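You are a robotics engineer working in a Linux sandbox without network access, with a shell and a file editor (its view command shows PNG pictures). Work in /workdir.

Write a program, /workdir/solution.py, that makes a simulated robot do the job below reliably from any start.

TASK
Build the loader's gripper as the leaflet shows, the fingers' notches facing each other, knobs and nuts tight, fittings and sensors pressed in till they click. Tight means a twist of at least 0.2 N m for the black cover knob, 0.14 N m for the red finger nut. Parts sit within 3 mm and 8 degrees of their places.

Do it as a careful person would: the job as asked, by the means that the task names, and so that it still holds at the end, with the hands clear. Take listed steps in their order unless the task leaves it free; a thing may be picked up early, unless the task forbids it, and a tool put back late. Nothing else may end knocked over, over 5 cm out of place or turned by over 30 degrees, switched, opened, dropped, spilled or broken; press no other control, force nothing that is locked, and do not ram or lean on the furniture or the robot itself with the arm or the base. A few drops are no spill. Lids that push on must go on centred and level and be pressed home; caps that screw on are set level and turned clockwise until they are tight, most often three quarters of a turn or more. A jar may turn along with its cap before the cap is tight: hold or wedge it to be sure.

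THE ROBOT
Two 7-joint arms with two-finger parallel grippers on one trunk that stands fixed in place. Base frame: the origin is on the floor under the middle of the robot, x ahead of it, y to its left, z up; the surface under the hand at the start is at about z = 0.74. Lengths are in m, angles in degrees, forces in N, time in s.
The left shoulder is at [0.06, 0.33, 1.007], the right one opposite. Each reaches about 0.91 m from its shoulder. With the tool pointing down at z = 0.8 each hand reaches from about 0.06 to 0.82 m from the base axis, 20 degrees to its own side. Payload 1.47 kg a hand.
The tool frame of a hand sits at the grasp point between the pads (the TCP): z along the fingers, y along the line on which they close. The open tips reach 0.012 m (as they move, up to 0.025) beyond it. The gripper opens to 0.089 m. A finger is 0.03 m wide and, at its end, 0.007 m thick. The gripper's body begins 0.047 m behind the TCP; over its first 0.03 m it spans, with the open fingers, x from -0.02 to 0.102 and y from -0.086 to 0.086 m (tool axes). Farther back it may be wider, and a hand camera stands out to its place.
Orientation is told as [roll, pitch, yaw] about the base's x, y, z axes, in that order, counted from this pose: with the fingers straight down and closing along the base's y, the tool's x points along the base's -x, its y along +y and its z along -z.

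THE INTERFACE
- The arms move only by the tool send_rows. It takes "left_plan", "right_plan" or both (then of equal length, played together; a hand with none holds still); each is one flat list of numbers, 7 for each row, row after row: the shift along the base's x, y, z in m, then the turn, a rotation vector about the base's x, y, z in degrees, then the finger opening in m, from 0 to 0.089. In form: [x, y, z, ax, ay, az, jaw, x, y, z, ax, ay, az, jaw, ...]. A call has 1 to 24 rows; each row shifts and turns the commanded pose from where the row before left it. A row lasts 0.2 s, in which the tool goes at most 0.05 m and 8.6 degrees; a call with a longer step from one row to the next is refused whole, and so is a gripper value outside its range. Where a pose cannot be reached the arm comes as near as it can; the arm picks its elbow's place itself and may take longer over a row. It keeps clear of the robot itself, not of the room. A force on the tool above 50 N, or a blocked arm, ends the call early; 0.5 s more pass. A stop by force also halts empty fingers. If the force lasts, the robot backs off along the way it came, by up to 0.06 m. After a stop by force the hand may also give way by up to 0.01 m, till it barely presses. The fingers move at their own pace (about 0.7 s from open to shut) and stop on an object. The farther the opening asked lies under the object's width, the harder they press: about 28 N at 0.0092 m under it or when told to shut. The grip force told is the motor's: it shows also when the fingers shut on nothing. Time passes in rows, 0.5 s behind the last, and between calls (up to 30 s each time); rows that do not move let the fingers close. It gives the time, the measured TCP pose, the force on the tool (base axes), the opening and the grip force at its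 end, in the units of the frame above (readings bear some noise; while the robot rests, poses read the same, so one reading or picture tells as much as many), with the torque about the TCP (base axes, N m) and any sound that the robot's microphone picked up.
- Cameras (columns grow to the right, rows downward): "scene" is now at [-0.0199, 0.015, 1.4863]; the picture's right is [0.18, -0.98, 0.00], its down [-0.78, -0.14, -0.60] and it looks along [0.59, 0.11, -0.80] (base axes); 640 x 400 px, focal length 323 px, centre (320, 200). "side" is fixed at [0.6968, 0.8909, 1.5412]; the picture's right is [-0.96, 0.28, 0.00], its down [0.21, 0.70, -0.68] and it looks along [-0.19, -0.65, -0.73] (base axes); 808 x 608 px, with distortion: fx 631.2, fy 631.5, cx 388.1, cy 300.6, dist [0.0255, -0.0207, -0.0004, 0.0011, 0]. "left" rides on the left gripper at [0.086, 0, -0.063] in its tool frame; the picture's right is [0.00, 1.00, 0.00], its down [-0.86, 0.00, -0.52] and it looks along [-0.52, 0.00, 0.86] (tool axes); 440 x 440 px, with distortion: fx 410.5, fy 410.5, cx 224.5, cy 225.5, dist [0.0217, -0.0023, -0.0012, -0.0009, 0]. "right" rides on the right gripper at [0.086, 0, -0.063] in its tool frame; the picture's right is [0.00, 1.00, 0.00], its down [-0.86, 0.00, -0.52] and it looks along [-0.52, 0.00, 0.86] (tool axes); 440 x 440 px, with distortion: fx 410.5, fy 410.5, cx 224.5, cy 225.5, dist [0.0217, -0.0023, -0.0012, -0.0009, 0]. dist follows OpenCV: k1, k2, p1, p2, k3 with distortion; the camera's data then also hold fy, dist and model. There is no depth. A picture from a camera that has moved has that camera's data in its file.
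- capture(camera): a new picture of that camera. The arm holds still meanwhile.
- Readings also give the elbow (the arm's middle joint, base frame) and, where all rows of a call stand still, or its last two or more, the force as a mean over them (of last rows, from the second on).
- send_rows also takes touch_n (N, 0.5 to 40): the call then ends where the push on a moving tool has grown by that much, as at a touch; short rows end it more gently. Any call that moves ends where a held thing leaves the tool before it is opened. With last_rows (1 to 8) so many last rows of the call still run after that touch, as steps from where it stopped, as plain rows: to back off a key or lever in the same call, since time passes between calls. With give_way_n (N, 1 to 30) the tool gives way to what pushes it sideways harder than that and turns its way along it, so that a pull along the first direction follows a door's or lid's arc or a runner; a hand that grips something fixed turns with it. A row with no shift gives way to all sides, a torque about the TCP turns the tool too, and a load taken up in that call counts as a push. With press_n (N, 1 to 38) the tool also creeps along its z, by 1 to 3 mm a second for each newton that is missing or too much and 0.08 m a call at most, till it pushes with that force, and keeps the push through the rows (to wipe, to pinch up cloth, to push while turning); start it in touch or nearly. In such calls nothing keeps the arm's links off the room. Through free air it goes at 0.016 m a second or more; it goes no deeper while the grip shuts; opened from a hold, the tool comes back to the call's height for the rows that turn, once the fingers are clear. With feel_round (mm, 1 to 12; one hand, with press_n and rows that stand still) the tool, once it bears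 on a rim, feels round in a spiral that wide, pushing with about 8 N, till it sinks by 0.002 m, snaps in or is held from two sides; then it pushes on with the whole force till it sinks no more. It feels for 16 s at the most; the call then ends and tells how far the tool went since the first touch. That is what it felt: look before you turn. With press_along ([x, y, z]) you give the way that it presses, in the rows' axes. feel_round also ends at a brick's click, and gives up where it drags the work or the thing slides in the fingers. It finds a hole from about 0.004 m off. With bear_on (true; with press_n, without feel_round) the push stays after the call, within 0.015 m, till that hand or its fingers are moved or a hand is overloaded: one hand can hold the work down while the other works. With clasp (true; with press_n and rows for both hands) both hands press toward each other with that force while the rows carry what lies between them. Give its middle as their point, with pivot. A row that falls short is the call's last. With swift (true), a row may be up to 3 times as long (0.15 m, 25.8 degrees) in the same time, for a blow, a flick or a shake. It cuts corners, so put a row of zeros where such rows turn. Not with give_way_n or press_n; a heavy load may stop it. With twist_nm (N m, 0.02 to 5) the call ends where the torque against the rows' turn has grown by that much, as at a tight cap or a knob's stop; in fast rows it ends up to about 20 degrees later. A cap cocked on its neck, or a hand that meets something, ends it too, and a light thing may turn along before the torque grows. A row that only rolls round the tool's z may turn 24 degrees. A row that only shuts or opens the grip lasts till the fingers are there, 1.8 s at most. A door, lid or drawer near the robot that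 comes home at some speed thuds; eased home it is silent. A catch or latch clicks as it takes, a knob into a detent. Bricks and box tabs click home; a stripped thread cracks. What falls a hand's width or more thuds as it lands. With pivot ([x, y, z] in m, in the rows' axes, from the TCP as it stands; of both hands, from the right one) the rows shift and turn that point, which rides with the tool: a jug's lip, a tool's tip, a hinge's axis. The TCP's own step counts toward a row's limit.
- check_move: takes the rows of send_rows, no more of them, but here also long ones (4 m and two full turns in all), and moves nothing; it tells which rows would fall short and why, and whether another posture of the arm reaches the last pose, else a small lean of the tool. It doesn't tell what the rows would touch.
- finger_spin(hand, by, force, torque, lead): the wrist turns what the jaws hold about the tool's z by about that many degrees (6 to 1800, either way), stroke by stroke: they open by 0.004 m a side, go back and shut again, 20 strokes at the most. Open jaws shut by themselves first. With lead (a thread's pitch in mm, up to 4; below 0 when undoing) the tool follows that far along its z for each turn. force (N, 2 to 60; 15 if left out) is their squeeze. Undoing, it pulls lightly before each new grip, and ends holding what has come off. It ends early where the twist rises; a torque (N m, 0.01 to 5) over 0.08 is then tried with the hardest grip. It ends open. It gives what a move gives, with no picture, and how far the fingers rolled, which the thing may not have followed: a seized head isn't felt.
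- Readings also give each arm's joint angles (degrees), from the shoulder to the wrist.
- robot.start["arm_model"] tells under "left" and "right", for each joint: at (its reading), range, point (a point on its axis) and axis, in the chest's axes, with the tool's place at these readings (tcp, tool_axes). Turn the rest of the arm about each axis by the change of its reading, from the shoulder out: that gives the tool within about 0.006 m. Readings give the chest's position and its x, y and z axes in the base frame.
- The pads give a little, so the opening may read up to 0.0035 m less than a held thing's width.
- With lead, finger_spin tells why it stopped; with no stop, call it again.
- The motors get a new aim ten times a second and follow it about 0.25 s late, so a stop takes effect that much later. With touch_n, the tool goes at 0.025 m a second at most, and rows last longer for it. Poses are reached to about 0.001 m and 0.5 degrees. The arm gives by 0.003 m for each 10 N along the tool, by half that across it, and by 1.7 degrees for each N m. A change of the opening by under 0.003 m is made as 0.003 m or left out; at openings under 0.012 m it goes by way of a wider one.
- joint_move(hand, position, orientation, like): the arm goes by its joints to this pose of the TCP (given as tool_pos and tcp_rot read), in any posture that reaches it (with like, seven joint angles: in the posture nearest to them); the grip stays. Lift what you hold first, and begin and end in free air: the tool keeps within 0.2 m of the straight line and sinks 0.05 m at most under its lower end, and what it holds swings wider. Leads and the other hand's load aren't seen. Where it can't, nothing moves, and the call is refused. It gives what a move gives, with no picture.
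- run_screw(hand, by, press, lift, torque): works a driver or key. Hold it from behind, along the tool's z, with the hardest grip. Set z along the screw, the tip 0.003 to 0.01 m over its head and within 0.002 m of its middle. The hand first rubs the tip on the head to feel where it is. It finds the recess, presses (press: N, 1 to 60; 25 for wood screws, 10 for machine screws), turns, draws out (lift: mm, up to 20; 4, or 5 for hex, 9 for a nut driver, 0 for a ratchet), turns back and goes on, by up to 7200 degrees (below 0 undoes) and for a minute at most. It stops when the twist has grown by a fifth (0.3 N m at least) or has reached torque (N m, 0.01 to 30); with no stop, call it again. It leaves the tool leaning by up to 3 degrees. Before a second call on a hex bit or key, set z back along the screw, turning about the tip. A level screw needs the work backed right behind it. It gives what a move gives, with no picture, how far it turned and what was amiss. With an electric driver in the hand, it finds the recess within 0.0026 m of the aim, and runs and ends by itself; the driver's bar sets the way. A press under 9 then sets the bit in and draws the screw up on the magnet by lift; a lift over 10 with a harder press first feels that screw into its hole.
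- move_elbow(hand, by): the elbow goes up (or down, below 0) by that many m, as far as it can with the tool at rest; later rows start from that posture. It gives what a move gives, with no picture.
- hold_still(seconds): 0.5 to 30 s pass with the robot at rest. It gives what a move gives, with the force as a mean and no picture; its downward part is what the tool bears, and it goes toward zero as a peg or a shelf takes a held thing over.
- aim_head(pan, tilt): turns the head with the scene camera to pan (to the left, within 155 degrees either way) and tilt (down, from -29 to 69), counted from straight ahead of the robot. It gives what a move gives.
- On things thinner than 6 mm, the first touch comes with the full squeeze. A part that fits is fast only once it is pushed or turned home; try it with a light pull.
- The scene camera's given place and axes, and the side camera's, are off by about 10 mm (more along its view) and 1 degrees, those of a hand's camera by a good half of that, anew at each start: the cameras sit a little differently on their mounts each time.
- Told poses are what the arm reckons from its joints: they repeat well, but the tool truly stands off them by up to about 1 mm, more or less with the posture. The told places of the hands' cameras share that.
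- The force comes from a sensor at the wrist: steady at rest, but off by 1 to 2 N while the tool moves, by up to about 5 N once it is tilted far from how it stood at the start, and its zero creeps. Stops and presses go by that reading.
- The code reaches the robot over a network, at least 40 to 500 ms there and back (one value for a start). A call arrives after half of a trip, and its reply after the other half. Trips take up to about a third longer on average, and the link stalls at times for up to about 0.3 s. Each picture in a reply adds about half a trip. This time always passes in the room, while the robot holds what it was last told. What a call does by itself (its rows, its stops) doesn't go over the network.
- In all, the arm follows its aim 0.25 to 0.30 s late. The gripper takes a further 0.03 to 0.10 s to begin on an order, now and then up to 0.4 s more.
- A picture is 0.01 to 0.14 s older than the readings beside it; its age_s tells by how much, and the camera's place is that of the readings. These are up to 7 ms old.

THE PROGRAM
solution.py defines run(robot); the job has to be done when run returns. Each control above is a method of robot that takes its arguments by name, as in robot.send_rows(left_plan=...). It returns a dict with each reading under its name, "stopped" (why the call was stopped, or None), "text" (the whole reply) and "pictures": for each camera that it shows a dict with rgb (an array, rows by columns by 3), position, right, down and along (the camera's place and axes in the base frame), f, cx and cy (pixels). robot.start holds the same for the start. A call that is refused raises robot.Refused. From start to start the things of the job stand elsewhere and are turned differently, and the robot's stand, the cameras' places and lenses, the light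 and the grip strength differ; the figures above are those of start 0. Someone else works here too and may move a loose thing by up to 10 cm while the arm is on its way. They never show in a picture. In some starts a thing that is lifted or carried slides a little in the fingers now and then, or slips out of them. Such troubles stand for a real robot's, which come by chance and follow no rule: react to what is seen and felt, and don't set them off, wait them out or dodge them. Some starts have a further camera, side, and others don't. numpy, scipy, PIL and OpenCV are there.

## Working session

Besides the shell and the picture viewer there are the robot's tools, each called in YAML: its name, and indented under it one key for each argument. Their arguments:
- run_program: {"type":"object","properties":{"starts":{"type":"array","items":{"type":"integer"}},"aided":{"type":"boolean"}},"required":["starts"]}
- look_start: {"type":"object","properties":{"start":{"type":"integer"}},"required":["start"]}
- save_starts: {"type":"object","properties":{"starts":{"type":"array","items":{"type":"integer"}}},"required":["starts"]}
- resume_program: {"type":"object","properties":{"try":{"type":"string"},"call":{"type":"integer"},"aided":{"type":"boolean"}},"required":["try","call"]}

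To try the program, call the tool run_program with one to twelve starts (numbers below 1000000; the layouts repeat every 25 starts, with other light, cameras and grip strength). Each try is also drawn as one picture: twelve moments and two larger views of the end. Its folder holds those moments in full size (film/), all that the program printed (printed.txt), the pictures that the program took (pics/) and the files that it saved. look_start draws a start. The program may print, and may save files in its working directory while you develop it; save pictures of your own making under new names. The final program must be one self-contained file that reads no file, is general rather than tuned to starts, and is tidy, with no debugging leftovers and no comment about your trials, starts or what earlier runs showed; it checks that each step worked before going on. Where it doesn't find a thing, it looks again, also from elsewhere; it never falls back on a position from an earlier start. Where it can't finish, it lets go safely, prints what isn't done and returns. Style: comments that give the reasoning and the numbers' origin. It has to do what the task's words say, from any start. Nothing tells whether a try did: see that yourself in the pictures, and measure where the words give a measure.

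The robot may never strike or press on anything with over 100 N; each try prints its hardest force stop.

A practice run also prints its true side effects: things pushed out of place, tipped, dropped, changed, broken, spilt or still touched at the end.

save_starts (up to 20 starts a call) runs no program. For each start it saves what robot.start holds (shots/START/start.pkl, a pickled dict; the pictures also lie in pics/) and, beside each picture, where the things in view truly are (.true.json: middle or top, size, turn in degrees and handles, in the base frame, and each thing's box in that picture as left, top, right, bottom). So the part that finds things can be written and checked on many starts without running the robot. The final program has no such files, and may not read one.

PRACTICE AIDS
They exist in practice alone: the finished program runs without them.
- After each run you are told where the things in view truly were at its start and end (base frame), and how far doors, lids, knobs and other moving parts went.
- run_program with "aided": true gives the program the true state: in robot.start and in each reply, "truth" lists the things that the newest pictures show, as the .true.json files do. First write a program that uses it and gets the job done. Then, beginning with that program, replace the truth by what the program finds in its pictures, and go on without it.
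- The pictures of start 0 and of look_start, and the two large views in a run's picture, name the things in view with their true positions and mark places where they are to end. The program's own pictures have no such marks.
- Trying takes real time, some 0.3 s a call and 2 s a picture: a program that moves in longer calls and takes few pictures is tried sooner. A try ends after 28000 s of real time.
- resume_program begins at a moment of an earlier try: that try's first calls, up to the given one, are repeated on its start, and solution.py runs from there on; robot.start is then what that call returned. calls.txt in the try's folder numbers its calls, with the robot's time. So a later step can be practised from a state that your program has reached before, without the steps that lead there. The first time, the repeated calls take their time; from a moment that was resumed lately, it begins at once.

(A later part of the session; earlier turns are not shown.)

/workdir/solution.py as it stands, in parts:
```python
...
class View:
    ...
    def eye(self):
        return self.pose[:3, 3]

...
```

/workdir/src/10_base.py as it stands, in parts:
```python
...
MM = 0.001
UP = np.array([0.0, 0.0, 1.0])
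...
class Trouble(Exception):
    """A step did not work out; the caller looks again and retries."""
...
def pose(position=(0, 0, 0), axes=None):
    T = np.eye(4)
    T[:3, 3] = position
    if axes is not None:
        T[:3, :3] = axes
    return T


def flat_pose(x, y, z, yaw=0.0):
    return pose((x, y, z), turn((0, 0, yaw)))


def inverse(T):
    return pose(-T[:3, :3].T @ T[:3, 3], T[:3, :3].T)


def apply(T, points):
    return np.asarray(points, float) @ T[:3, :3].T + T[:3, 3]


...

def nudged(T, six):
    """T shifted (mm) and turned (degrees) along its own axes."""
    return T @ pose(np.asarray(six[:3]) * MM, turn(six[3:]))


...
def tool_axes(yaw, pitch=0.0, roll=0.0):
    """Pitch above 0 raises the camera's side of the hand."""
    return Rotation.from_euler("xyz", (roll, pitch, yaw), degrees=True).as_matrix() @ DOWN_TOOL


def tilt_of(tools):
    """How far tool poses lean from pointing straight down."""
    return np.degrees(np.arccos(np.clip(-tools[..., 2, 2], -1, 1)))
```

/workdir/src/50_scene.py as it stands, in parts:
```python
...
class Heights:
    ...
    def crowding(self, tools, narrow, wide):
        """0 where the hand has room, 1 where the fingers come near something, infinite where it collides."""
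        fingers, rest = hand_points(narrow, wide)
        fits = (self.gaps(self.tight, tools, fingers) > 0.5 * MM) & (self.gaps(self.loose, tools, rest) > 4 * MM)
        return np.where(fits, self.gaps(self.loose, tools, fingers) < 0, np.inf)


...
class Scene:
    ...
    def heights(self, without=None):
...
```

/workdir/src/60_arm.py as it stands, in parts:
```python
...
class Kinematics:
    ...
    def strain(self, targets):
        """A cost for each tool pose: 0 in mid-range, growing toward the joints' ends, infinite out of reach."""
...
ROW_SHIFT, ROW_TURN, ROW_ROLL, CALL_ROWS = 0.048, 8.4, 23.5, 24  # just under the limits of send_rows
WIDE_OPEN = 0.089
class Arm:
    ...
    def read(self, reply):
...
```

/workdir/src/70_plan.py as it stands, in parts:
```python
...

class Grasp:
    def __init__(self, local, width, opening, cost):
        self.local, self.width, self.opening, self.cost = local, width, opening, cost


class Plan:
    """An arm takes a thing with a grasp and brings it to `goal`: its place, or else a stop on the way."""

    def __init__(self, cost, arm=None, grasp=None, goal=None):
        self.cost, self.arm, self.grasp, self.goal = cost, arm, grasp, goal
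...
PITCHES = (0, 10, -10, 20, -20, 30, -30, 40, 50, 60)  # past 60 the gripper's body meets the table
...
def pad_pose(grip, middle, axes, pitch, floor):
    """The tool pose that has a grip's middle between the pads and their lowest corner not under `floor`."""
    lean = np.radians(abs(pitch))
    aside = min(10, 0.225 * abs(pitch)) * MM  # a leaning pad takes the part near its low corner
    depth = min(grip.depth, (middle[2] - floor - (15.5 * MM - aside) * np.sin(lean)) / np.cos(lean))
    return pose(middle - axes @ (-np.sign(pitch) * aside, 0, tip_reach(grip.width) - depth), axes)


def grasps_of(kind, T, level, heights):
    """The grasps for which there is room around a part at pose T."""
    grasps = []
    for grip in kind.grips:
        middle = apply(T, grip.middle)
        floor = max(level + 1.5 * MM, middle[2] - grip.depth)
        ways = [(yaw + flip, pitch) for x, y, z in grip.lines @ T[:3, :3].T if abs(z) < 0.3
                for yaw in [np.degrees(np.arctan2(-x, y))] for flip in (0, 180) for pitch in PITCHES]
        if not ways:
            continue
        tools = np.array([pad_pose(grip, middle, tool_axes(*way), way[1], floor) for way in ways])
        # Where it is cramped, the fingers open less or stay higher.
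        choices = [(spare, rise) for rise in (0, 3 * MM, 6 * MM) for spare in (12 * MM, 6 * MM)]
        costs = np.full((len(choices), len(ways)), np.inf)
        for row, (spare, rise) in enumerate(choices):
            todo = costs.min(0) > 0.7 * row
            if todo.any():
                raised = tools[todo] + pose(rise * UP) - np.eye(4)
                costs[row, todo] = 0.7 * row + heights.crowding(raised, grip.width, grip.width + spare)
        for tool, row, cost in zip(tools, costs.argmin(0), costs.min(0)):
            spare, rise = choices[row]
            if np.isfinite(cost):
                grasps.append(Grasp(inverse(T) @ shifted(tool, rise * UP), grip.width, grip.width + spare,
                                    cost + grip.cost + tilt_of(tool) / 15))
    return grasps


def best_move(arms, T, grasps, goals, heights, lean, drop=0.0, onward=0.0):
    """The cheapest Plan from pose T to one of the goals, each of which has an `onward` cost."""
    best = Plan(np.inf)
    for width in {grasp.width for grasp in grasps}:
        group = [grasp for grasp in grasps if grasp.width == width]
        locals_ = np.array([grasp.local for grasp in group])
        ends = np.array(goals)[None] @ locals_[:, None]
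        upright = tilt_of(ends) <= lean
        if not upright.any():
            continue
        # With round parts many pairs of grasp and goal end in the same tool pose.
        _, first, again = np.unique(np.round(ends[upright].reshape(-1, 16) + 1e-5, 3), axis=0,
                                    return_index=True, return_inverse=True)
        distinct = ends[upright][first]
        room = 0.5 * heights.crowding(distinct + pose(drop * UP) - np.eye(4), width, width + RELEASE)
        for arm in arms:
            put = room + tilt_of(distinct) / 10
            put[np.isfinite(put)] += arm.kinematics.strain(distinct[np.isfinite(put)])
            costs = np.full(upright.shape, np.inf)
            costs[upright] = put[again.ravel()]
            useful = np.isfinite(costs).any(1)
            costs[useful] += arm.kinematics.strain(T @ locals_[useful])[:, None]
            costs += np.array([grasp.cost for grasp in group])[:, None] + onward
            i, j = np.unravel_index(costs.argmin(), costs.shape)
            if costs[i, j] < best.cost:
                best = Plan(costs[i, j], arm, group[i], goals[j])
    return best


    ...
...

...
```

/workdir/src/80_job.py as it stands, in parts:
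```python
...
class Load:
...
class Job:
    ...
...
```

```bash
    spots = np.array(list(itertools.product(np.arange(0.36, 0.58, 0.01), np.arange(-0.25, 0.25, 0.01))))
    merit = np.minimum(room[cells_of(spots)], kind.radius + 0.055) - 0.1 * np.linalg.norm(spots - (0.45, 0), axis=1)
    return spots[merit.argmax()]


def plan_for(scene, arms, thing, step):
    """Straight to the place if one arm can do that; else to a spot from which one can."""
    kind, heights = thing.kind, scene.heights(without=thing)
    places = [step.place(scene) @ alike for alike in kind.alike]

    def direct(T, grasps):
        return best_move(arms, T, grasps, places, heights, step.lean, step.drop)

    grasps = grasps_of(kind, thing.pose, scene.level, heights)
    plan = direct(thing.pose, grasps)
    if plan.arm:
        return plan
    spot, rest = free_spot(scene, heights, kind), kind.rests[-1]
    period = rest.period or 30
    stops, onward = [], []
    for yaw in np.arange(0, period, 30):
        T = kind.lying(rest, *spot, scene.level, yaw)
        if heights.gaps(heights.loose, [T], kind.skin[::7])[0] > -MM:
            cost = direct(T, grasps_of(kind, T, scene.level, heights)).cost
            for spin in np.arange(0, 360, period):
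                stops.append(kind.lying(rest, *spot, scene.level, yaw + spin))
                onward.append(cost)
    plan = best_move(arms, thing.pose, grasps, stops, heights, 62, 3 * MM, np.array(onward)) if stops else plan
    if not plan.arm:
        raise Trouble(f"no way was found to take the {kind.name}")
    plan.final = False
    return plan
EOF
cat > src/80_job.py <<'EOF'


# --------------------------------------------------------------------------
# The job
# --------------------------------------------------------------------------

CAMERA_AT, CAMERA_LOOKS = np.array([0.086, 0, -0.063]), np.array([-0.517, 0, 0.856])  # in the tool frame
LOOKING_DOWN = 31  # the pitch at which a hand's camera looks straight down
THREAD_LEAD = {KNOB: 1.25 * MM, NUT: 1.0 * MM}  # M8 and M6


def eye_pose(target, distance, yaw, pitch=LOOKING_DOWN):
    """The tool pose whose camera looks at the target from that distance."""
    axes = tool_axes(yaw, pitch)
    return pose(np.array(target) - axes @ (CAMERA_AT + distance * CAMERA_LOOKS), axes)


class Load:
    """A part in the hand: its pose in the tool frame, and the opening that holds it."""

    def __init__(self, kind, local, width):
        self.kind, self.local, self.width = kind, local, width
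        self.support = 1.0


class Job:
    def __init__(self, robot):
        self.robot = robot
        self.arms = [Arm(robot, hand) for hand in HANDS]
        self.scene = None
        self.steps = leaflet_steps()

    # ---- getting about

    def travel(self, arm, target, jaw=None):
        """Goes to the target by way of the postures between, as high as the map asks for."""
        joints, reached = arm.kinematics.solve([target])
        if not reached[0]:
            raise Trouble("a pose is out of reach")
        distance, _ = apart(arm.aim, target)
        count = int(max(2, distance / 0.015, np.abs(joints[0] - arm.joints).max() / 4)) + 1
        shares = np.linspace(0, 1, count)
        path = arm.kinematics.forward(np.radians(arm.joints + np.outer(shares, joints[0] - arm.joints)))[0]
        for end, wanted, weights in ((0, arm.aim, 1 - shares), (-1, target, shares)):  # the model is a little off
            shift, twist = wanted[:3, 3] - path[end, :3, 3], turn_vector(wanted[:3, :3] @ path[end, :3, :3].T)
            path[:, :3, 3] += np.outer(weights, shift)
            path[:, :3, :3] = turn(np.outer(weights, twist)) @ path[:, :3, :3]
        if self.scene:
            path[:, 2, 3] = self.safe_levels(arm, path, jaw)
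        if path[0, 2, 3] > arm.aim[2, 3] + 2 * MM:
            self.go(arm, [path[0]], shift=0.02)
        self.go(arm, path[1:], jaw, shift=0.03 if arm.load else ROW_SHIFT)
        if path[-1, 2, 3] > target[2, 3] + 0.1 * MM:
            self.go(arm, [target], shift=0.015, touch_n=None)

    def safe_levels(self, arm, path, jaw):
        """Heights along a path: low for as long as may be, with one rise and one descent."""
        heights = self.scene.heights()
        widths = sorted(round(w, 3) for w in (arm.jaw, arm.jaw if jaw is None else jaw))
        points = np.concatenate(hand_points(*([round(arm.width, 3)] * 2 if arm.load else widths)))[::2]
        if arm.load:
            points = np.r_[points, apply(arm.load.local, arm.load.kind.skin[::11])]
        needed = path[:, 2, 3] + 0.012 - heights.gaps(heights.wide, path, points)
        needed[[0, -1]] = np.maximum(needed, path[:, 2, 3])[[0, -1]]
        levels = np.minimum(np.maximum.accumulate(needed), np.maximum.accumulate(needed[::-1])[::-1])
        # The arm cuts corners, so it climbs and sinks no steeper than 45 degrees.
        run = np.cumsum(np.r_[0, np.maximum(np.linalg.norm(np.diff(path[:, :2, 3], axis=0), axis=1), 0.006)])
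        return (levels - np.abs(run[:, None] - run)).max(1)

    @staticmethod
    def go(arm, path, jaw=None, shift=ROW_SHIFT, touch_n=None):
        """Follows a path through free air in as few rows as their limits allow."""
        fine, last = [], arm.aim
        for T in path:
            fine += arm.line(last, T, shift / 4, ROW_TURN / 4)
            last = T
        rows = [arm.aim]
        for T, following in zip(fine, fine[1:]):
            distance, angle = apart(rows[-1], following)
            if distance > shift or angle > ROW_TURN:
                rows.append(T)
        if arm.play(rows[1:] + [fine[-1]], jaw):
            raise Trouble(f"the {arm.hand} arm was stopped: {arm.reply['stopped']}")
        if apart(arm.tool, fine[-1])[0] > 8 * MM:
            arm.aim = arm.tool
            raise Trouble(f"the {arm.hand} arm fell short")

    @staticmethod
    def repose(arm):
        """The arm picks its own elbow, which drifts; this brings back the posture that the plans assume."""
        joints, reached = arm.kinematics.solve([arm.aim])
        if reached[0] and np.abs(joints[0] - arm.joints).max() > 20:
            arm.move_by_joints(arm.aim, joints[0])

    @staticmethod
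    def parking(arm):
        return eye_pose((0.42, 0.5 * arm.side, TABLE), 0.42, 180)

    def park(self, arm):
        if apart(arm.aim, self.parking(arm))[0] > 0.02:
            self.travel(arm, self.parking(arm), WIDE_OPEN)
            self.repose(arm)

    def make_way(self, arm):
        for other in self.arms:
            if other is not arm:
                self.park(other)

    # ---- looking

    def unfold(self, arm):
        """From the start posture, with the elbow out, to the one with the elbow up."""
        target = self.parking(arm)
        joints = arm.kinematics.solve([target])[0][0]
        if not arm.move_by_joints(target, joints):
            self.go(arm, [pose(target[:3, 3], arm.aim[:3, :3])])
            if not arm.move_by_joints(target, joints):
                self.travel(arm, target)
                self.repose(arm)

    def sweep(self, arm, shift=(0, 0), yaw=180):
        """Six views of this arm's half of the mat; from 0.42 m up each covers 0.45 m square."""
        self.make_way(arm)
        views = []
        for x, y in ((0.42, 0.5), (0.75, 0.5), (0.75, 0.28), (0.75, 0.06), (0.42, 0.06), (0.42, 0.28)):
            target = eye_pose((x + shift[0], (y + shift[1]) * arm.side, TABLE), 0.42, yaw)
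            if apart(arm.aim, target)[0] > 0.01:
                self.travel(arm, target, WIDE_OPEN)
            views.append(arm.look())
        return views

    def sight_body(self, arm, body):
        """Views of the body from several sides, which also calibrate this hand's camera."""
        self.make_way(arm)
        middle = apply(body, BODY.middle)
        sightings = []
        for distance, turned, pitches in ((0.34, 0, (31,)), (0.25, 65, (5, 15, 25, 35)), (0.25, -65, (5, 15, 25, 35))):
            options = [eye_pose(middle, distance, 180 + turned * share, pitch) for share in (1, 0.6) for pitch in pitches]
            self.travel(arm, options[(arm.kinematics.strain(options) + 0.3 * np.arange(len(options))).argmin()])
            view = arm.look()
            if sightings:
                starts = [(x, 0, 0, 0, 0, 0) for x in (0, -5, 5)]
                support, T = best_fit(view, BODY.shape, body, pose(middle), (10, 10, 10, 2, 2, 2), 5 * MM, starts)
            else:
                support, T = find_body(view)
            if support > 0.45:
                T = fit(view, BODY.shape, T, pose(middle), (10, 10, 10, 3, 3, 3), 2 * MM)
                sightings.append((arm.hand, view.told, inverse(view.pose) @ T))
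                arm.mount = inverse(view.told) @ body @ inverse(T) @ view.pose
            log("sighting", arm.hand, support)  #DEV
        return sightings

    def survey(self):
        for arm in self.arms:
            self.unfold(arm)
        for shift in ((0, 0), (-0.06, -0.08)):
            views = {arm: self.sweep(arm, shift) for arm in self.arms}
            support, seen = max((find_body(view) for own in views.values() for view in own), key=lambda entry: entry[0])
            if support > 0.45:
                break
        else:
            raise Trouble("the gripper's body was not found")
        body = flat_pose(*seen[:2, 3], TABLE, yaw_of(seen))
        sightings = [entry for arm in self.arms[::-1] for entry in self.sight_body(arm, body)]
        body, mounts = calibrate(sightings, body)
        self.scene = Scene(body)
        for arm in self.arms:
            arm.mount = mounts[arm.hand]
            for view in views[arm]:
                view.remount(arm.mount)
        self.take_stock([view for own in views.values() for view in own])

    def take_stock(self, views):
        self.scene.things = [thing for thing in self.scene.things if thing.fixed]
        for view in views:
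            self.scene.notice(view, LOOSE_KINDS + (HOLDER,), newer=False)
        for view in views:
            self.scene.carve(view)
        log("stock", *[f"\n  {t.kind.name} {t.merit:.2f} {(t.middle * 1000).round()} {yaw_of(t.pose):.0f}" for t in sorted(self.scene.things, key=lambda t: t.kind.name)])  #DEV

    def look_over(self, arm, spot, least, near=None):
        """Looks down on a spot from at least that high, in a pose like `near`, and updates the scene."""
        self.make_way(arm)
        heights, near = self.scene.heights(), arm.aim if near is None else near
        options, costs = [], []
        for extra, pitch, yaw in itertools.product((0, 0.05, 0.1, 0.18), (LOOKING_DOWN, 42), range(0, 360, 15)):
            options.append(eye_pose((*spot[:2], self.scene.level), least + extra, yaw, pitch))
            costs.append(extra * 20 + (pitch > LOOKING_DOWN) + apart(options[-1], near)[1] / 120)
        points = np.concatenate(hand_points(WIDE_OPEN, WIDE_OPEN))[::2]
        costs = np.where(heights.gaps(heights.wide, options, points) > 0.012, costs + arm.kinematics.strain(options), np.inf)
        if not np.isfinite(costs.min()):
            raise Trouble("there is no room to look from")
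        self.travel(arm, options[costs.argmin()], WIDE_OPEN)
        self.repose(arm)
        view = arm.look()
        found = self.scene.notice(view)
        self.scene.carve(view)
        return found

    def locate(self, step):
        """A part for the step, freshly seen from near by, and the plan for it."""
        kind, place = step.kind, step.place(self.scene)
        for attempt in range(5):
            if not self.scene.loose(kind):
                shift = [(0, 0), (0.05, -0.08), (-0.05, 0.06)][attempt % 3]
                self.take_stock([view for arm in self.arms for view in self.sweep(arm, shift)])
                continue
            side = np.sign((place[:3, 3] - self.scene.body.pose[:3, 3])[1])
            thing = max(self.scene.loose(kind), key=lambda thing: side * thing.middle[1] + min(thing.merit, 0.4) * 3)
            plan = plan_for(self.scene, self.arms, thing, step)
            for least in (0.2 + kind.radius, 0.4):
                found = self.look_over(plan.arm, thing.middle, least, thing.pose @ plan.grasp.local)
                found = [other for other in found if other.kind is kind]
                if found:
                    thing = min(found, key=lambda other: np.linalg.norm(other.middle - thing.middle))
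                    return thing, plan_for(self.scene, self.arms, thing, step)
            if thing in self.scene.things:
                self.scene.things.remove(thing)
        raise Trouble(f"no {kind.name} was found")

    def see_load(self, arm, view, slack):
        """Measures how the part lies in the fingers."""
        load = arm.load
        pads = arm.tool @ pose((0, 0, tip_reach(load.width) - 6 * MM))
        support, T = best_fit(view, load.kind.shape, arm.tool @ load.local, pads, slack, 2.5 * MM, [np.zeros(6)])
        change = inverse(pads) @ T @ inverse(load.local) @ inverse(arm.tool) @ pads  #DEV
        log("    load", load.kind.name, support, change[:3, 3] * 1000, turn_vector(change[:3, :3]))  #DEV
        log_fit(view, load.kind, T)  #DEV
        return support, inverse(arm.tool) @ T

    # ---- handling

    def pick(self, thing, plan):
        arm, grasp, kind = plan.arm, plan.grasp, thing.kind
        self.make_way(arm)
        tool = thing.pose @ grasp.local
        tips = apply(tool, hand_points(grasp.width, grasp.width)[0])[:, 2].min()
        gap = max(0.03, apply(thing.pose, kind.skin)[:, 2].max() + 0.012 - tips)
        self.travel(arm, shifted(tool, gap * UP), grasp.opening)
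        view = arm.look()
        frame = pose(thing.middle)
        T = fit(view, kind.shape, thing.pose, frame, (3, 3, 0, 0, 0, 4 * (kind.rests[0].period > 0)), 3 * MM)
        support = support_of(view, kind.shape, T)[0]
        log("    pregrasp", kind.name, support, (T - thing.pose)[:3, 3] * 1000, yaw_of(T) - yaw_of(thing.pose))  #DEV
        log_fit(view, kind, T)  #DEV
        if support < 0.3 or apart(T, thing.pose)[0] > 5 * MM:
            raise Trouble(f"the {kind.name} is no longer where it was seen")
        thing.pose, tool = T, T @ grasp.local
        arm.move(arm.corrected(shifted(tool, 0.012 * UP)), 0.01)
        if arm.move(arm.corrected(tool), 2 * MM, touch_n=5):
            if arm.tool[2, 3] > tool[2, 3] + 2 * MM:
                raise Trouble(f"a finger met something beside the {kind.name}")
            arm.rise(0.7 * MM)
        arm.set_jaw(grasp.width - 0.012)
        if not -5 * MM < arm.width - grasp.width < 2 * MM:
            arm.set_jaw(grasp.opening)
            raise Trouble(f"the fingers missed the {kind.name}")
        self.scene.things.remove(thing)
        if kind is COVER and thing.middle[2] > self.scene.level + 0.01:
            self.scene.things.append(Thing(TRESTLE, flat_pose(*thing.middle[:2], self.scene.level, yaw_of(T))))
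            self.scene.things[-1].fixed = True
        arm.load = Load(kind, inverse(arm.tool) @ T, arm.width)
        arm.load.support, arm.load.local = self.see_load(arm, arm.look(), (1.5, 1.5, 0.5, 0.5, 0.5, 2))

    def let_go(self, arm):
        load, arm.load = arm.load, None
        arm.set_jaw(load.width + RELEASE + 1.5 * MM)
        thing = Thing(load.kind, arm.tool @ load.local)
        self.scene.things.append(thing)
        return thing

    def set_down(self, arm, goal):
        tool = goal @ inverse(arm.load.local)
        self.travel(arm, shifted(tool, 0.015 * UP))
        arm.move(shifted(tool, -3 * MM * UP), 1.5 * MM, touch_n=3)
        self.let_go(arm)

    def see_place(self, arm, view, step):
        """How the view shows the body and the step's parent; gives the error of the arm's own reckoning."""
        scene, body = self.scene, self.scene.body
        held = [(arm.load.kind.shape, arm.tool @ arm.load.local)] if arm.load else []
        frame = pose(step.place(scene)[:3, 3])
        seen = fit(view, BODY.shape, body.pose, frame, (1, 1, 0.7, 0.15, 0.15, 0.2), 2.5 * MM, scene.solids(body) + held)
        error = seen @ inverse(body.pose)
        log("    error", (apply(error, frame[:3, 3]) - frame[:3, 3]) * 1000, turn_vector(error[:3, :3]), support_of(view, BODY.shape, seen, scene.solids(body) + held))  #DEV
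        log_fit(view, BODY, seen)  #DEV
        if step.parent:
            rack = step.parent.thing
            others = scene.solids(rack, error) + held
            T = fit(view, RACK.shape, error @ rack.pose, error @ rack.pose, (1.5, 0.7, 0, 0, 0, 0.5), 2 * MM, others)
            log("    rack", (inverse(error @ rack.pose) @ T)[:3, 3] * 1000, support_of(view, RACK.shape, T, others))  #DEV
            log_fit(view, RACK, T)  #DEV
            rack.pose = inverse(error) @ T
        return error

    def lower_in(self, arm, step, tool):
        """Lowers the part from just over its mouth until it touches; gives the height left to go."""
        arm.move(arm.corrected(shifted(tool, (step.mouth + 2.5 * MM) * UP)), 6 * MM)
        arm.settle(shifted(tool, (step.mouth + 2.5 * MM) * UP))
        end = arm.corrected(tool)
        rows, height = [], step.mouth + 2.5 * MM
        while height > -2 * MM:
            # A stop takes 0.25 s to act, so the rows are short wherever a touch is likely.
            height -= 3 * MM if step.drop + 5.5 * MM < height < step.mouth - 2 * MM else 0.8 * MM
            rows.append(shifted(end, height * UP))
        arm.play(rows, touch_n=4)
        return arm.tool[2, 3] - tool[2, 3]

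    def insert(self, arm, step, alike):
        kind = step.kind
        hover = (step.top + (0.022 if step.parent else 0.014)) * UP
        self.travel(arm, shifted(step.place(self.scene) @ alike @ inverse(arm.load.local), hover))
        for offset in ((0, 0), (0, 0), *polar(0.8 * MM, np.arange(0, 360, 90))):
            view = arm.look()
            _, arm.load.local = self.see_load(arm, view, (1.5, 0.5, 1.5, 0.7, 2, 1))
            error = self.see_place(arm, view, step)
            tool = shifted(error @ step.place(self.scene) @ alike @ inverse(arm.load.local), (*offset, 0))
            arm.move(arm.corrected(shifted(tool, (step.top + 6 * MM) * UP)), 8 * MM)
            left = self.lower_in(arm, step, tool)
            log("    left", left * 1000)  #DEV
            if left < (step.mouth - 0.8 * MM if step.twist else step.drop + 1.5 * MM):
                return tool, error
            arm.move(shifted(tool, hover), 8 * MM)
        raise Trouble(f"the {kind.name} does not go in")

    def screw(self, arm, step, seated):
        lead, grip = THREAD_LEAD[step.kind], arm.load.width
        arm.load = None
        for stroke in range(14):
            room = 172 - arm.kinematics.sense * arm.joints[6]
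            rows = []
            for k in range(1, int(room / 15) + 1):
                rows.append(nudged(arm.aim, (0, 0, lead / MM * 15 * k / 360, 0, 0, 15 * k)))
            if rows and arm.play(rows, grip - 0.004, twist_nm=0.1):
                break
            log("    height", (arm.tool[2, 3] - seated[2, 3]) * 1000)  #DEV
            arm.set_jaw(grip + 0.009)
            arm.play([nudged(arm.aim, (0, 0, 0, 0, 0, -22.5 * k)) for k in range(1, 15)])
            arm.set_jaw(grip - 0.004)
        log("    height", (arm.tool[2, 3] - seated[2, 3]) * 1000)  #DEV
        arm.set_jaw(grip - 0.012)
        for k in range(12):
            arm.play([nudged(arm.aim, (0, 0, 0, 0, 0, 1.5 * k)) for k in range(1, 4)])
            if abs(arm.moment[2]) > 1.5 * step.twist:
                break
        arm.set_jaw(grip + 0.009)

    def press(self, arm, step, error):
        top = apply(error @ step.place(self.scene), (0, 0, step.kind.shape.bounds()[1, 2]))
        options = [pose(top - axes[:, 2] * tip_reach(0), axes) for axes in
                   [tool_axes(yaw_of(self.scene.body.pose) + yaw) for yaw in range(0, 360, 15)]]
        heights = self.scene.heights(without=step.thing)
        costs = heights.crowding(options, 0.0, 0.0) + arm.kinematics.strain(options)
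        tool = options[costs.argmin()]
        self.travel(arm, shifted(tool, 0.012 * UP), 0.0)
        arm.move(arm.corrected(tool), 1 * MM, touch_n=3)
        log("    height", (arm.tool[2, 3] - tool[2, 3]) * 1000)  #DEV
        for k in range(10):
            arm.move(shifted(arm.aim, -2 * MM * UP), 1 * MM)
            log("    height", (arm.tool[2, 3] - tool[2, 3]) * 1000)  #DEV
            if "click" in arm.reply["text"] or arm.force[2] > 33:
                break
        arm.rise(0.03)

    def inspect(self, arm, step):
        """Looks at the part in its place."""
        thing = step.thing
        view = arm.look()
        error = self.see_place(arm, view, step)
        others = self.scene.solids(thing, error)
        T = fit(view, thing.kind.shape, error @ thing.pose, pose(thing.middle), (2, 2, 3, 2, 2, 5), 3 * MM, others)
        off = inverse(error @ thing.pose) @ T  #DEV
        log("    sits", step.name, support_of(view, thing.kind.shape, T, others), off[:3, 3] * 1000, turn_vector(off[:3, :3]))  #DEV
        log_fit(view, thing.kind, T)  #DEV
        if step.kind is RACK:
            seen = inverse(error) @ T
            thing.pose = flat_pose(*seen[:2, 3], thing.pose[2, 3], yaw_of(seen))

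    def mount(self, step):
        for _ in range(3):
            thing, plan = self.locate(step)
            log("  plan", plan.arm.hand, plan.final, plan.cost, tilt_of(thing.pose @ plan.grasp.local), plan.goal[:3, 3], plan.grasp.opening)  #DEV
            self.pick(thing, plan)
            if plan.final:
                break
            self.set_down(plan.arm, plan.goal)
        else:
            raise Trouble(f"the {step.kind.name} could not be brought within reach")
        arm, alike = plan.arm, inverse(step.place(self.scene)) @ plan.goal
        tool, error = self.insert(arm, step, alike)
        if step.twist:
            self.screw(arm, step, tool)
            self.scene.things.append(Thing(step.kind, step.place(self.scene)))
            step.thing = self.scene.things[-1]
        else:
            step.thing = self.let_go(arm)
        step.thing.pose, step.thing.fixed = step.place(self.scene) @ alike, True
        arm.rise(0.045)
        if step.clicks:
            self.press(arm, step, error)
        self.inspect(arm, step)

    def recover(self):
        for arm in self.arms:
            if arm.load and arm.width < arm.load.width - 3 * MM:
                arm.load = None
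            if arm.load:
                raise Trouble("a part is still in the hand")

    def build(self):
        if not dev_restore(self):  #DEV
            self.survey()
        for step in self.steps:
            if step.thing: continue  #DEV
            dev_save(self, step)  #DEV
            for attempt in range(4):
                try:
                    self.mount(step)
                    break
                except Trouble as trouble:
                    log("TROUBLE", step.name, trouble)  #DEV
                    self.recover()
            else:
                raise Trouble(f"the {step.name} could not be mounted")
        for arm in self.arms:
            self.park(arm)


def run(robot):
    job = Job(robot)
    try:
        job.build()
    except Trouble as trouble:
        print(trouble)
EOF
python3 - <<'EOF'
s=open('/workdir/src/30_view.py').read()
s=s.replace('''    """A picture with its camera. `mount` corrects the camera's told pose."""

    def __init__(self, picture, mount=None):''','''    """A picture of a hand's camera, taken with the tool at `tool` and the fingers at `width`."""

    def __init__(self, picture, mount, tool, width):''')
s=s.replace('''        self.pose = self.told if mount is None else self.told @ mount
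''','''        self.tool, self.width = tool, width
''')
s=s.replace('''        self.blocked = np.zeros(self.rgb.shape[:2], bool)  # pixels behind the hand's own fingers
''','''        self.remount(mount)

    def remount(self, mount):
        """`mount` corrects the camera's told pose."""
        self.pose = self.told @ mount
        fingers = np.zeros(self.rgb.shape[:2], np.uint8)
        for box in finger_boxes(self.width):
            pixels = self.project(apply(self.tool, box_corners(box)))
            cv2.fillConvexPoly(fingers, cv2.convexHull(np.round(pixels).astype(np.int32)), 1)
        self.blocked = grown(fingers, 2)  # the pixels behind the hand's own fingers
''')
s=s[:s.index('\n\ndef finger_mask')]
open('/workdir/src/30_view.py','w').write(s)
s=open('/workdir/src/60_arm.py').read()
s=s.replace('''[self.hand], self.mount)
        view.blocked = finger_mask(view, self.tool, self.width)
''','''[self.hand], self.mount, self.tool, self.width)
''')
s=s.replace('''start["arm_model"][hand]''','''start["arm_model"][hand]''')
s=s.replace("Kinematics(robot.start, hand)","Kinematics(robot.start, hand)")
open('/workdir/src/60_arm.py','w').write(s)
s=open('/workdir/tools/dev.py').read()
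s=s.replace("v=View(loadpic(p),r['mount']); v.blocked=finger_mask(v,r['tool'],r['width']);","v=View(loadpic(p),r['mount'],r['tool'],r['width']);")
open('/workdir/tools/dev.py','w').write(s)
s=open('/workdir/src/05_dev.py').read()
s+='''def log_fit(view, kind, T):  #DEV
    with open('fits.pkl', 'ab') as f: pickle.dump((view.number, kind.name, T), f)  #DEV
DEV = dict(state=None, stop=None)  #DEV
def dev_save(job, step):  #DEV
    log(f"STEP {step.name} at #{getattr(job.robot, '_n', 0)} real {time.time() - _T0:.0f}")  #DEV
    sc = job.scene; st = dict(arms=[dict(mount=a.mount, aim=a.aim, jaw=a.jaw, tool=a.tool, joints=a.joints, kin=vars(a.kinematics)) for a in job.arms], relief=np.round(sc.relief * 1000).astype(np.int16), mat=sc.mat,  #DEV
        things=[(t.kind.name, t.pose, t.merit, t.fixed, [s.thing for s in job.steps].index(t) if t in [s.thing for s in job.steps] else -1) for t in sc.things])  #DEV
    open(f"state{job.steps.index(step)}.z", 'wb').write(__import__('zlib').compress(pickle.dumps(st)))  #DEV
    if DEV['stop'] == job.steps.index(step): raise Trouble('dev stop')  #DEV
def dev_restore(job):  #DEV
    if not DEV['state']: return False  #DEV
    st = pickle.loads(__import__('zlib').decompress(DEV['state'])); kinds = {k.name: k for k in globals().values() if isinstance(k, Kind)}  #DEV
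    for a, d in zip(job.arms, st['arms']): a.mount, a.aim, a.jaw = d['mount'], d['aim'], d['jaw']; vars(a.kinematics).update(d['kin'])  #DEV
    sc = job.scene = Scene(st['things'][0][1]); sc.relief = st['relief'] / 1000; sc.mat = st['mat']  #DEV
    for name, T, merit, fixed, i in st['things'][1:]:  #DEV
        t = Thing(kinds[name], T, merit); t.fixed = fixed; sc.things.append(t)  #DEV
        if i >= 0: job.steps[i].thing = t  #DEV
    return True  #DEV
_T0 = time.time()  #DEV
'''
open('/workdir/src/05_dev.py','w').write(s)
EOF
sed -i 's/        if not dev_restore(self):  #DEV/        if not dev_restore(self): self.survey()  #DEV/; s/^            self.survey()$/        self.survey()  #FINAL/' src/80_job.py
cat > tools/build.py <<'EOF'
import glob,sys
# usage: build.py [--final] [--state file] [--stop n] [extra.py]
a=sys.argv[1:]; final='--final' in a
txt=''.join(open(f).read() for f in sorted(glob.glob('/workdir/src/*.py'))+[x for x in a if x.endswith('.py')])
if final: txt=''.join(l.replace('  #FINAL','') for l in txt.splitlines(True) if not l.rstrip().endswith('#DEV'))
else: txt=''.join(l for l in txt.splitlines(True) if not l.rstrip().endswith('#FINAL'))
if '--state' in a: txt+=f"DEV['state']={open(a[a.index('--state')+1],'rb').read()!r}\n"
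if '--stop' in a: txt+=f"DEV['stop']={int(a[a.index('--stop')+1])}\n"
open('/workdir/solution.py','w').write(txt); compile(txt,'solution.py','exec'); print(len(txt.splitlines()),'lines')
EOF
cat > /tmp/pl.py <<'EOF'
exec(open('/workdir/tools/dev.py').read())
class R: start=pickle.load(open('shots/4/start.pkl','rb'))
L=log; log=lambda *a:0
for s in (4,24):
    vs=run_views(f'runs/008_start{s}')
    Rr=[find_body(v) for v in vs]
    b={h:max([(r[0],i) for i,(r,v) in enumerate(zip(Rr,vs)) if v.rec['hand']==h]) for h in HANDS}
    T=Rr[b['left'][1]][1]; body=flat_pose(T[0,3],T[1,3],.74,yaw_of(T))
    for h in HANDS:
        v=vs[b[h][1]]; m=inverse(v.told)@body@inverse(Rr[b[h][1]][1])@v.told
        for w in vs:
            if w.rec['hand']==h: w.remount(m)
    job=Job(R); job.scene=sc=Scene(body); job.take_stock(vs)
    for st in job.steps:
        t0=time.time(); th=max(sc.loose(st.kind),key=lambda t:t.middle[1])
        try:
            p=plan_for(sc,job.arms,th,st); print(st.name,(th.middle*1000).round(),p.arm.hand,p.final,round(p.cost,1),'tilt',tilt_of(th.pose@p.grasp.local).round(),tilt_of(p.goal@p.grasp.local).round(),p.arm.kinematics.solve([th.pose@p.grasp.local,p.goal@p.grasp.local])[0][:,3:].round().ravel(),round(time.time()-t0,1))
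        except Trouble as e: print(st.name,th.middle,e)
        th.pose=st.place(sc); th.fixed=True; st.thing=th
EOF
python3 /tmp/pl.py
```

```text
[[-175.0, 175.0], [-116.0, 118.0], [-175.0, 175.0], [-3.0, 181.0], [-175.0, 175.0], [-95.0, 178.0], [-175.0, 175.0]] [[-175.0, 175.0], [-116.0, 118.0], [-175.0, 175.0], [-3.0, 181.0], [-175.0, 175.0], [-95.0, 178.0], [-175.0, 175.0]]
['stopped', 'text', 't', 'left_tool_pos', 'left_tcp_rot', 'left_contact_force', 'left_moment', 'left_gripper_width', 'left_finger_force', 'left_joint angles', 'left_elbow', 'right_tool_pos', 'right_tcp_rot', 'right_contact_force', 'right_moment', 'right_gripper_width', 'right_finger_force', 'right_joint angles', 'right_elbow', 'chest position', 'chest axes', 'head pan, tilt', 'pictures', 'arm_model']
pinion [833. -77. 754.] right True 6.3 tilt 30.0 30.0 [ 47.  13.  37. 139.  65.  24.  61.  82.] 0.5
left rack [632. 335. 768.] left True 0.2 tilt 0.0 0.0 [ 94.   0.  48. -31.  66.  -0.  64. 114.] 0.2
right rack [481. 122. 768.] right True 0.1 tilt 0.0 0.0 [ 82.   0.  53. -40.  67.   0.  63.  25.] 0.2
cover [778. 288. 757.] left True 1.0 tilt 0.0 0.0 [ 38.   0.  72. -67.  54.   0.  67. -62.] 0.1
left knob [547. 302. 748.] left True 0.1 tilt 0.0 0.0 [124.   0.  34.  -5.  73.  -0.  60. -32.] 0.1
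right knob [466. 211. 748.] right True 0.1 tilt 0.0 0.0 [ 67.   0.  58. -10.  75.   0.  60. -31.] 0.1
left riser [ 613. -342.  746.] right True 2.3 tilt 10.0 10.0 [119.   6.  25. -31.  52.   7.  64. -63.] 0.2
right riser [ 700. -375.  746.] right True 1.7 tilt 0.0 0.0 [ 82.   0.  51. -40.  67.   0.  63. -65.] 0.2
left notched finger [590. 181. 747.] left True 0.2 tilt 0.0 0.0 [108.   0.  40.  -4.  64.  -0.  65. 114.] 0.1
right notched finger [506.  -9. 747.] right True 0.3 tilt 0.0 0.0 [109.   0.  40.  61.  65.   0.  65. 115.] 0.1
left nut [ 631. -259.  748.] right False 0.5 tilt 0.0 0.0 [103.   0.  42.  -8. 119.   0.  36.  -5.] 0.7
right nut [ 831. -460.  748.] right False 3.9 tilt 20.0 20.0 [ 56.  -2.  40.   7. 138.   4.   3.  -9.] 0.7
left fitting [ 613. -193.  748.] right False 7.9 tilt 0.0 0.0 [102.   0.  42. -14. 119.   0.  35. -79.] 1.0
right fitting [ 854. -292.  748.] right True 11.5 tilt 60.0 30.0 [  82.    7.   -1.  -78.  111.  -32.   18. -105.] 0.1
left sensor [ 696. -172.  748.] right False 12.5 tilt 30.0 30.0 [ 108.   13.    7.  -42.  119.   39.   41. -121.] 1.3
right sensor [ 0.908 -0.37   0.748] no way was found to take the sensor
pinion [467. 117. 754.] left True 0.5 tilt 0.0 0.0 [131.   0.  33.  -2.  84.  -0.  55.  -3.] 0.5
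left rack [438. 216. 768.] left True 0.1 tilt 0.0 0.0 [151.   0.  28.  59.  91.  -0.  53.  23.] 0.2
right rack [664. 162. 768.] left True 0.2 tilt 0.0 0.0 [74.  0. 57. 66. 74. -0. 60. 31.] 0.2
cover [693. 364. 757.] left True 0.2 tilt 0.0 0.0 [ 84.   0.  51. -76.  84.  -0.  54. -63.] 0.1
left knob [380. 328. 748.] left True 0.1 tilt 0.0 0.0 [160.   0.  23.   2.  96.  -0.  51. -34.] 0.1
right knob [561. 312. 748.] left True 0.0 tilt 0.0 0.0 [121.   0.  35.   5.  63.  -0.  65. -18.] 0.2
left riser [ 793. -330.  746.] right True 5.6 tilt 30.0 30.0 [ 90.  -5.  11.  16.  91. -23.  28.  62.] 0.2
right riser [ 897. -339.  746.] right False 10.1 tilt 50.0 50.0 [ 35.  30.  39. -80. 131. -21. -39.  -5.] 0.5
left notched finger [429.  10. 747.] right True 0.1 tilt 0.0 0.0 [120.   0.  35.  18.  50.   0.  72. -54.] 0.1
right notched finger [ 572. -238.  747.] right True 0.1 tilt 0.0 0.0 [118.   0.  36. -10.  76.   0.  60. -60.] 0.1
left nut [432. -55. 748.] left True 0.5 tilt 0.0 0.0 [113.   0.  38.   1.  90.  -0.  56.  -7.] 0.2
right nut [ 706. -430.  748.] right True 0.5 tilt 0.0 0.0 [77.  0. 53.  6. 77.  0. 62. -1.] 0.2
left fitting [531. -31. 748.] right True 8.7 tilt 60.0 30.0 [ 139.  -24.  -62.   -8.  108.  -29.   18. -108.] 0.1
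right fitting [ 620. -372.  748.] right False 7.9 tilt 0.0 0.0 [105.   0.  41.  23. 119.   0.  35. -79.] 1.1
left sensor [ 566. -105.  748.] right True 8.1 tilt 50.0 40.0 [ 123.   85.   32. -141.   95.  -41.   30.  -82.] 0.2
right sensor [ 496. -141.  748.] right True 7.8 tilt 60.0 30.0 [ 100.   41.   77. -145.  120.  -42.   17.  -96.] 0.1
```

```bash
cd /workdir && python3 - <<'EOF'
s=open('src/70_plan.py').read()
s=s.replace('''class Grasp:
    def __init__(self, local, width, opening, cost):
        self.local, self.width, self.opening, self.cost = local, width, opening, cost
''','''class Grasp:
    """The tool's pose in the part's frame as it takes the part (`taking`) and then holds it (`local`).

    They differ where the fingers close askew and so turn the part square to themselves.
    """

    def __init__(self, taking, local, width, opening, cost):
        self.taking, self.local, self.width, self.opening, self.cost = taking, local, width, opening, cost
''')
a=s.index('def grasps_of'); b=s.index('def best_move')
s=s[:a]+'''def grasps_of(kind, T, level, heights, skews=(0,)):
    """The grasps for which there is room around a part at pose T."""
    grasps = []
    for grip, skew in itertools.product(kind.grips, skews):
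        middle = apply(T, grip.middle)
        floor = max(level + 1.5 * MM, middle[2] - grip.depth)
        ways = [(np.degrees(np.arctan2(-x, y)) + flip + skew, pitch) for x, y, z in grip.lines @ T[:3, :3].T
                if abs(z) < 0.3 for flip in (0, 180) for pitch in PITCHES]
        if not ways:
            continue
        tools = np.array([pad_pose(grip, middle, tool_axes(*way), way[1], floor) for way in ways])
        squared = flat_pose(*middle, skew) @ pose(-middle) @ T
        span = round(grip.width + 0.031 * np.sin(np.radians(abs(skew))), 4)
        # Where it is cramped, the fingers open less or stay higher.
        choices = [(min(span + spare, WIDE_OPEN), rise) for rise in (0, 3 * MM, 6 * MM) for spare in (12 * MM, 6 * MM)]
        costs = np.full((len(choices), len(ways)), np.inf)
        for row, (opening, rise) in enumerate(choices):
            todo = costs.min(0) > 0.7 * row
            if todo.any():
                costs[row, todo] = 0.7 * row + heights.crowding(raised(tools[todo], rise), grip.width, opening)
        for tool, row, cost in zip(tools, costs.argmin(0), costs.min(0)):
            opening, rise = choices[row]
            if np.isfinite(cost):
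                tool = raised(tool, rise)
                grasps.append(Grasp(inverse(T) @ tool, inverse(squared) @ tool, grip.width, opening,
                                    cost + grip.cost + tilt_of(tool) / 15 + abs(skew) / 10))
    return grasps


'''+s[b:]
s=s.replace("heights.crowding(distinct + pose(drop * UP) - np.eye(4), width","heights.crowding(raised(distinct, drop), width")
s=s.replace("arm.kinematics.strain(T @ locals_[useful])[:, None]","arm.kinematics.strain(takings[useful])[:, None]")
s=s.replace('''        locals_ = np.array([grasp.local for grasp in group])
        ends = np.array(goals)[None] @ locals_[:, None]
''','''        takings = T @ np.array([grasp.taking for grasp in group])
        ends = np.array(goals)[None] @ np.array([grasp.local for grasp in group])[:, None]
''')
s=s.replace('''    plan = best_move(arms, thing.pose, grasps, stops, heights, 62, 3 * MM, np.array(onward)) if stops else plan
    if not plan.arm:
        raise Trouble(f"no way was found to take the {kind.name}")
    plan.final = False
    return plan
''','''    for skews in ((0,), (-15, 15, -30, 30)) if stops else ():
        grasps = grasps_of(kind, thing.pose, scene.level, heights, skews)
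        plan = best_move(arms, thing.pose, grasps, stops, heights, 62, 3 * MM, np.array(onward))
        if plan.arm:
            plan.final = False
            return plan
    raise Trouble(f"no way was found to take the {kind.name}")
''')
s=s.replace('''    def direct(T, grasps):
        return best_move(arms, T, grasps, places, heights, step.lean, step.drop)

    grasps = grasps_of(kind, thing.pose, scene.level, heights)
    plan = direct(thing.pose, grasps)
''','''    def direct(T):
        return best_move(arms, T, grasps_of(kind, T, scene.level, heights), places, heights, step.lean, step.drop)

    plan = direct(thing.pose)
''').replace("direct(T, grasps_of(kind, T, scene.level, heights)).cost","direct(T).cost")
open('src/70_plan.py','w').write(s)
s=open('src/10_base.py').read()
s=s.replace('''def nudged(''','''def raised(poses, height):
    higher = np.array(poses)
    higher[..., 2, 3] += height
    return higher


def nudged(''')
open('src/10_base.py','w').write(s)
s=open('src/80_job.py').read()
s=s.replace("tool = thing.pose @ grasp.local\n        tips","tool = thing.pose @ grasp.taking\n        tips").replace("thing.pose, tool = T, T @ grasp.local","thing.pose, tool = T, T @ grasp.taking")
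s=s.replace("thing.pose @ plan.grasp.local)","thing.pose @ plan.grasp.taking)")
s=s.replace("arm.load = Load(kind, inverse(arm.tool) @ T, arm.width)","arm.load = Load(kind, inverse(arm.tool) @ tool @ inverse(grasp.local), arm.width)")
s=s.replace("self.go(arm, [target], shift=0.015, touch_n=None)","self.go(arm, [target], shift=0.015)").replace("def go(arm, path, jaw=None, shift=ROW_SHIFT, touch_n=None)","def go(arm, path, jaw=None, shift=ROW_SHIFT)")
import re
s=re.sub(r"shifted\((\w+(?:\.\w+)?), \(([^()]*)\) \* UP\)",r"raised(\1, \2)",s)
s=re.sub(r"shifted\((\w+(?:\.\w+)?), ([^(),]*) \* UP\)",r"raised(\1, \2)",s)
s=s.replace("room = 172 -","room = 168 -")
open('src/80_job.py','w').write(s)
EOF
grep -n "shifted(" src/80_job.py; python3 /tmp/pl.py | grep -E "sensor|riser"; python3 tools/build.py
```

```text
312:        self.travel(arm, shifted(step.place(self.scene) @ alike @ inverse(arm.load.local), hover))
317:            tool = shifted(error @ step.place(self.scene) @ alike @ inverse(arm.load.local), (*offset, 0))
323:            arm.move(shifted(tool, hover), 8 * MM)
left riser [ 613. -342.  746.] right True 2.3 tilt 10.0 10.0 [119.   6.  25. -31.  52.   7.  64. -63.] 0.2
right riser [ 700. -375.  746.] right True 1.7 tilt 0.0 0.0 [ 82.   0.  51. -40.  67.   0.  63. -65.] 0.2
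left sensor [ 696. -172.  748.] right False 12.5 tilt 30.0 30.0 [ 108.   13.    7.  -42.  119.   39.   41. -121.] 1.4
right sensor [ 908. -370.  748.] right False 17.2 tilt 40.0 40.0 [ 35.   0.  43. -69. 148.  16. -34.   4.] 1.5
left riser [ 793. -330.  746.] right True 5.6 tilt 30.0 30.0 [ 90.  -5.  11.  16.  91. -23.  28.  62.] 0.2
right riser [ 897. -339.  746.] right False 10.1 tilt 50.0 50.0 [ 35.  30.  39. -80. 131. -21. -39.  -5.] 0.5
left sensor [ 566. -105.  748.] right True 8.1 tilt 50.0 40.0 [ 123.   85.   32. -141.   95.  -41.   30.  -82.] 0.2
right sensor [ 496. -141.  748.] right True 7.8 tilt 60.0 30.0 [ 100.   41.   77. -145.  120.  -42.   17.  -96.] 0.1
1679 lines
```

run_program:
  starts: [0,4]

```text
start 0: the program ran to its end; ended at 65 s after 30 calls; force stops 0; side effects: none; picture: runs/009_start0/film.png
truly, at the start (base frame, m): brass pinion middle [0.397, 0.164, 0.754], turned -151.0 degrees; slotted cover middle [0.666, 0.477, 0.757], turned -81.0 degrees; rack slide middle [0.422, 0.56, 0.767], turned 14.0 degrees; blue riser block middle [0.708, 0.131, 0.746], turned 164.0 degrees; notched finger middle [0.432, 0.309, 0.747], turned 8.0 degrees; rack slide middle [0.554, 0.594, 0.767], turned -180.0 degrees; blue riser block middle [0.842, -0.212, 0.746], turned -115.0 degrees; notched finger middle [0.551, -0.307, 0.747], turned -112.0 degrees; black cover knob middle [0.413, 0.458, 0.748], turned -86.0 degrees; red finger nut middle [0.365, -0.057, 0.748], turned 44.0 degrees; brass air fitting middle [0.695, 0.313, 0.748], turned 27.0 degrees; orange jaw sensor middle [0.467, 0.173, 0.748], turned 57.0 degrees; black cover knob middle [0.383, 0.226, 0.748], turned -36.0 degrees; red finger nut middle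 [0.547, -0.16, 0.748], turned 23.0 degrees; brass air fitting middle [0.757, 0.082, 0.748], turned -164.0 degrees; orange jaw sensor middle [0.591, -0.047, 0.748], turned -92.0 degrees
truly, at the end (base frame, m): brass pinion middle [0.397, 0.164, 0.754], turned -151.0 degrees; slotted cover middle [0.666, 0.477, 0.757], turned -81.0 degrees; rack slide middle [0.422, 0.56, 0.767], turned 14.0 degrees; blue riser block middle [0.708, 0.131, 0.746], turned 164.0 degrees; notched finger middle [0.432, 0.309, 0.747], turned 8.0 degrees; rack slide middle [0.554, 0.594, 0.767], turned -180.0 degrees; blue riser block middle [0.842, -0.212, 0.746], turned -115.0 degrees; notched finger middle [0.551, -0.307, 0.747], turned -112.0 degrees; black cover knob middle [0.413, 0.458, 0.748], turned -86.0 degrees; red finger nut middle [0.365, -0.057, 0.748], turned 44.0 degrees; brass air fitting middle [0.695, 0.313, 0.748], turned 27.0 degrees; orange jaw sensor middle [0.467, 0.173, 0.748], turned 57.0 degrees; black cover knob middle [0.383, 0.226, 0.748], turned -36.0 degrees; red finger nut middle [0.547, -0.16, 0.748], turned 23.0 degrees; brass air fitting middle [0.757, 0.082, 0.748], turned -164.0 degrees; orange jaw sensor middle [0.591, -0.047, 0.748], turned -92.0 degrees
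a pose is out of reach

start 4: the program ran to its end; ended at 124 s after 48 calls; force stops 0; side effects: none; picture: runs/009_start4/film.png
truly, at the start (base frame, m): brass pinion middle [0.828, -0.074, 0.754], turned 10.0 degrees; slotted cover middle [0.769, 0.291, 0.757], turned -70.0 degrees; rack slide middle [0.475, 0.125, 0.767], turned -4.0 degrees; blue riser block middle [0.695, -0.374, 0.746], turned -53.0 degrees; notched finger middle [0.582, 0.182, 0.747], turned -19.0 degrees; rack slide middle [0.626, 0.336, 0.767], turned -31.0 degrees; blue riser block middle [0.61, -0.338, 0.746], turned 23.0 degrees; notched finger middle [0.501, -0.005, 0.747], turned -25.0 degrees; black cover knob middle [0.459, 0.214, 0.748], turned -54.0 degrees; red finger nut middle [0.627, -0.257, 0.748], turned 91.0 degrees; brass air fitting middle [0.85, -0.288, 0.748], turned -56.0 degrees; orange jaw sensor middle [0.902, -0.367, 0.748], turned 47.0 degrees; black cover knob middle [0.539, 0.306, 0.748], turned -81.0 degrees; red finger nut middle [0.826, -0.457, 0.748], turned 77.0 degrees; brass air fitting middle [0.608, -0.192, 0.748], turned 117.0 degrees; orange jaw sensor middle [0.691, -0.17, 0.748], turned -146.0 degrees
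truly, at the end (base frame, m): brass pinion middle [0.828, -0.074, 0.754], turned 10.0 degrees; slotted cover middle [0.769, 0.291, 0.757], turned -70.0 degrees; rack slide middle [0.475, 0.125, 0.767], turned -4.0 degrees; blue riser block middle [0.695, -0.374, 0.746], turned -53.0 degrees; notched finger middle [0.582, 0.182, 0.747], turned -19.0 degrees; rack slide middle [0.626, 0.336, 0.767], turned -31.0 degrees; blue riser block middle [0.61, -0.338, 0.746], turned 23.0 degrees; notched finger middle [0.501, -0.005, 0.747], turned -25.0 degrees; black cover knob middle [0.459, 0.214, 0.748], turned -54.0 degrees; red finger nut middle [0.627, -0.257, 0.748], turned 91.0 degrees; brass air fitting middle [0.85, -0.288, 0.748], turned -56.0 degrees; orange jaw sensor middle [0.902, -0.367, 0.748], turned 47.0 degrees; black cover knob middle [0.539, 0.306, 0.748], turned -81.0 degrees; red finger nut middle [0.826, -0.457, 0.748], turned 77.0 degrees; brass air fitting middle [0.608, -0.192, 0.748], turned 117.0 degrees; orange jaw sensor middle [0.691, -0.17, 0.748], turned -146.0 degrees
the pinion could not be mounted
```

```bash
cd /workdir; wc -l src/*.py; ls runs | tail -3
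```

```text
   31 src/05_dev.py
   91 src/10_base.py
  143 src/20_shape.py
  138 src/25_parts.py
  123 src/30_view.py
  186 src/40_see.py
  197 src/50_scene.py
  169 src/60_arm.py
  168 src/70_plan.py
  434 src/80_job.py
 1680 total
008_start4
009_start0
009_start4
```

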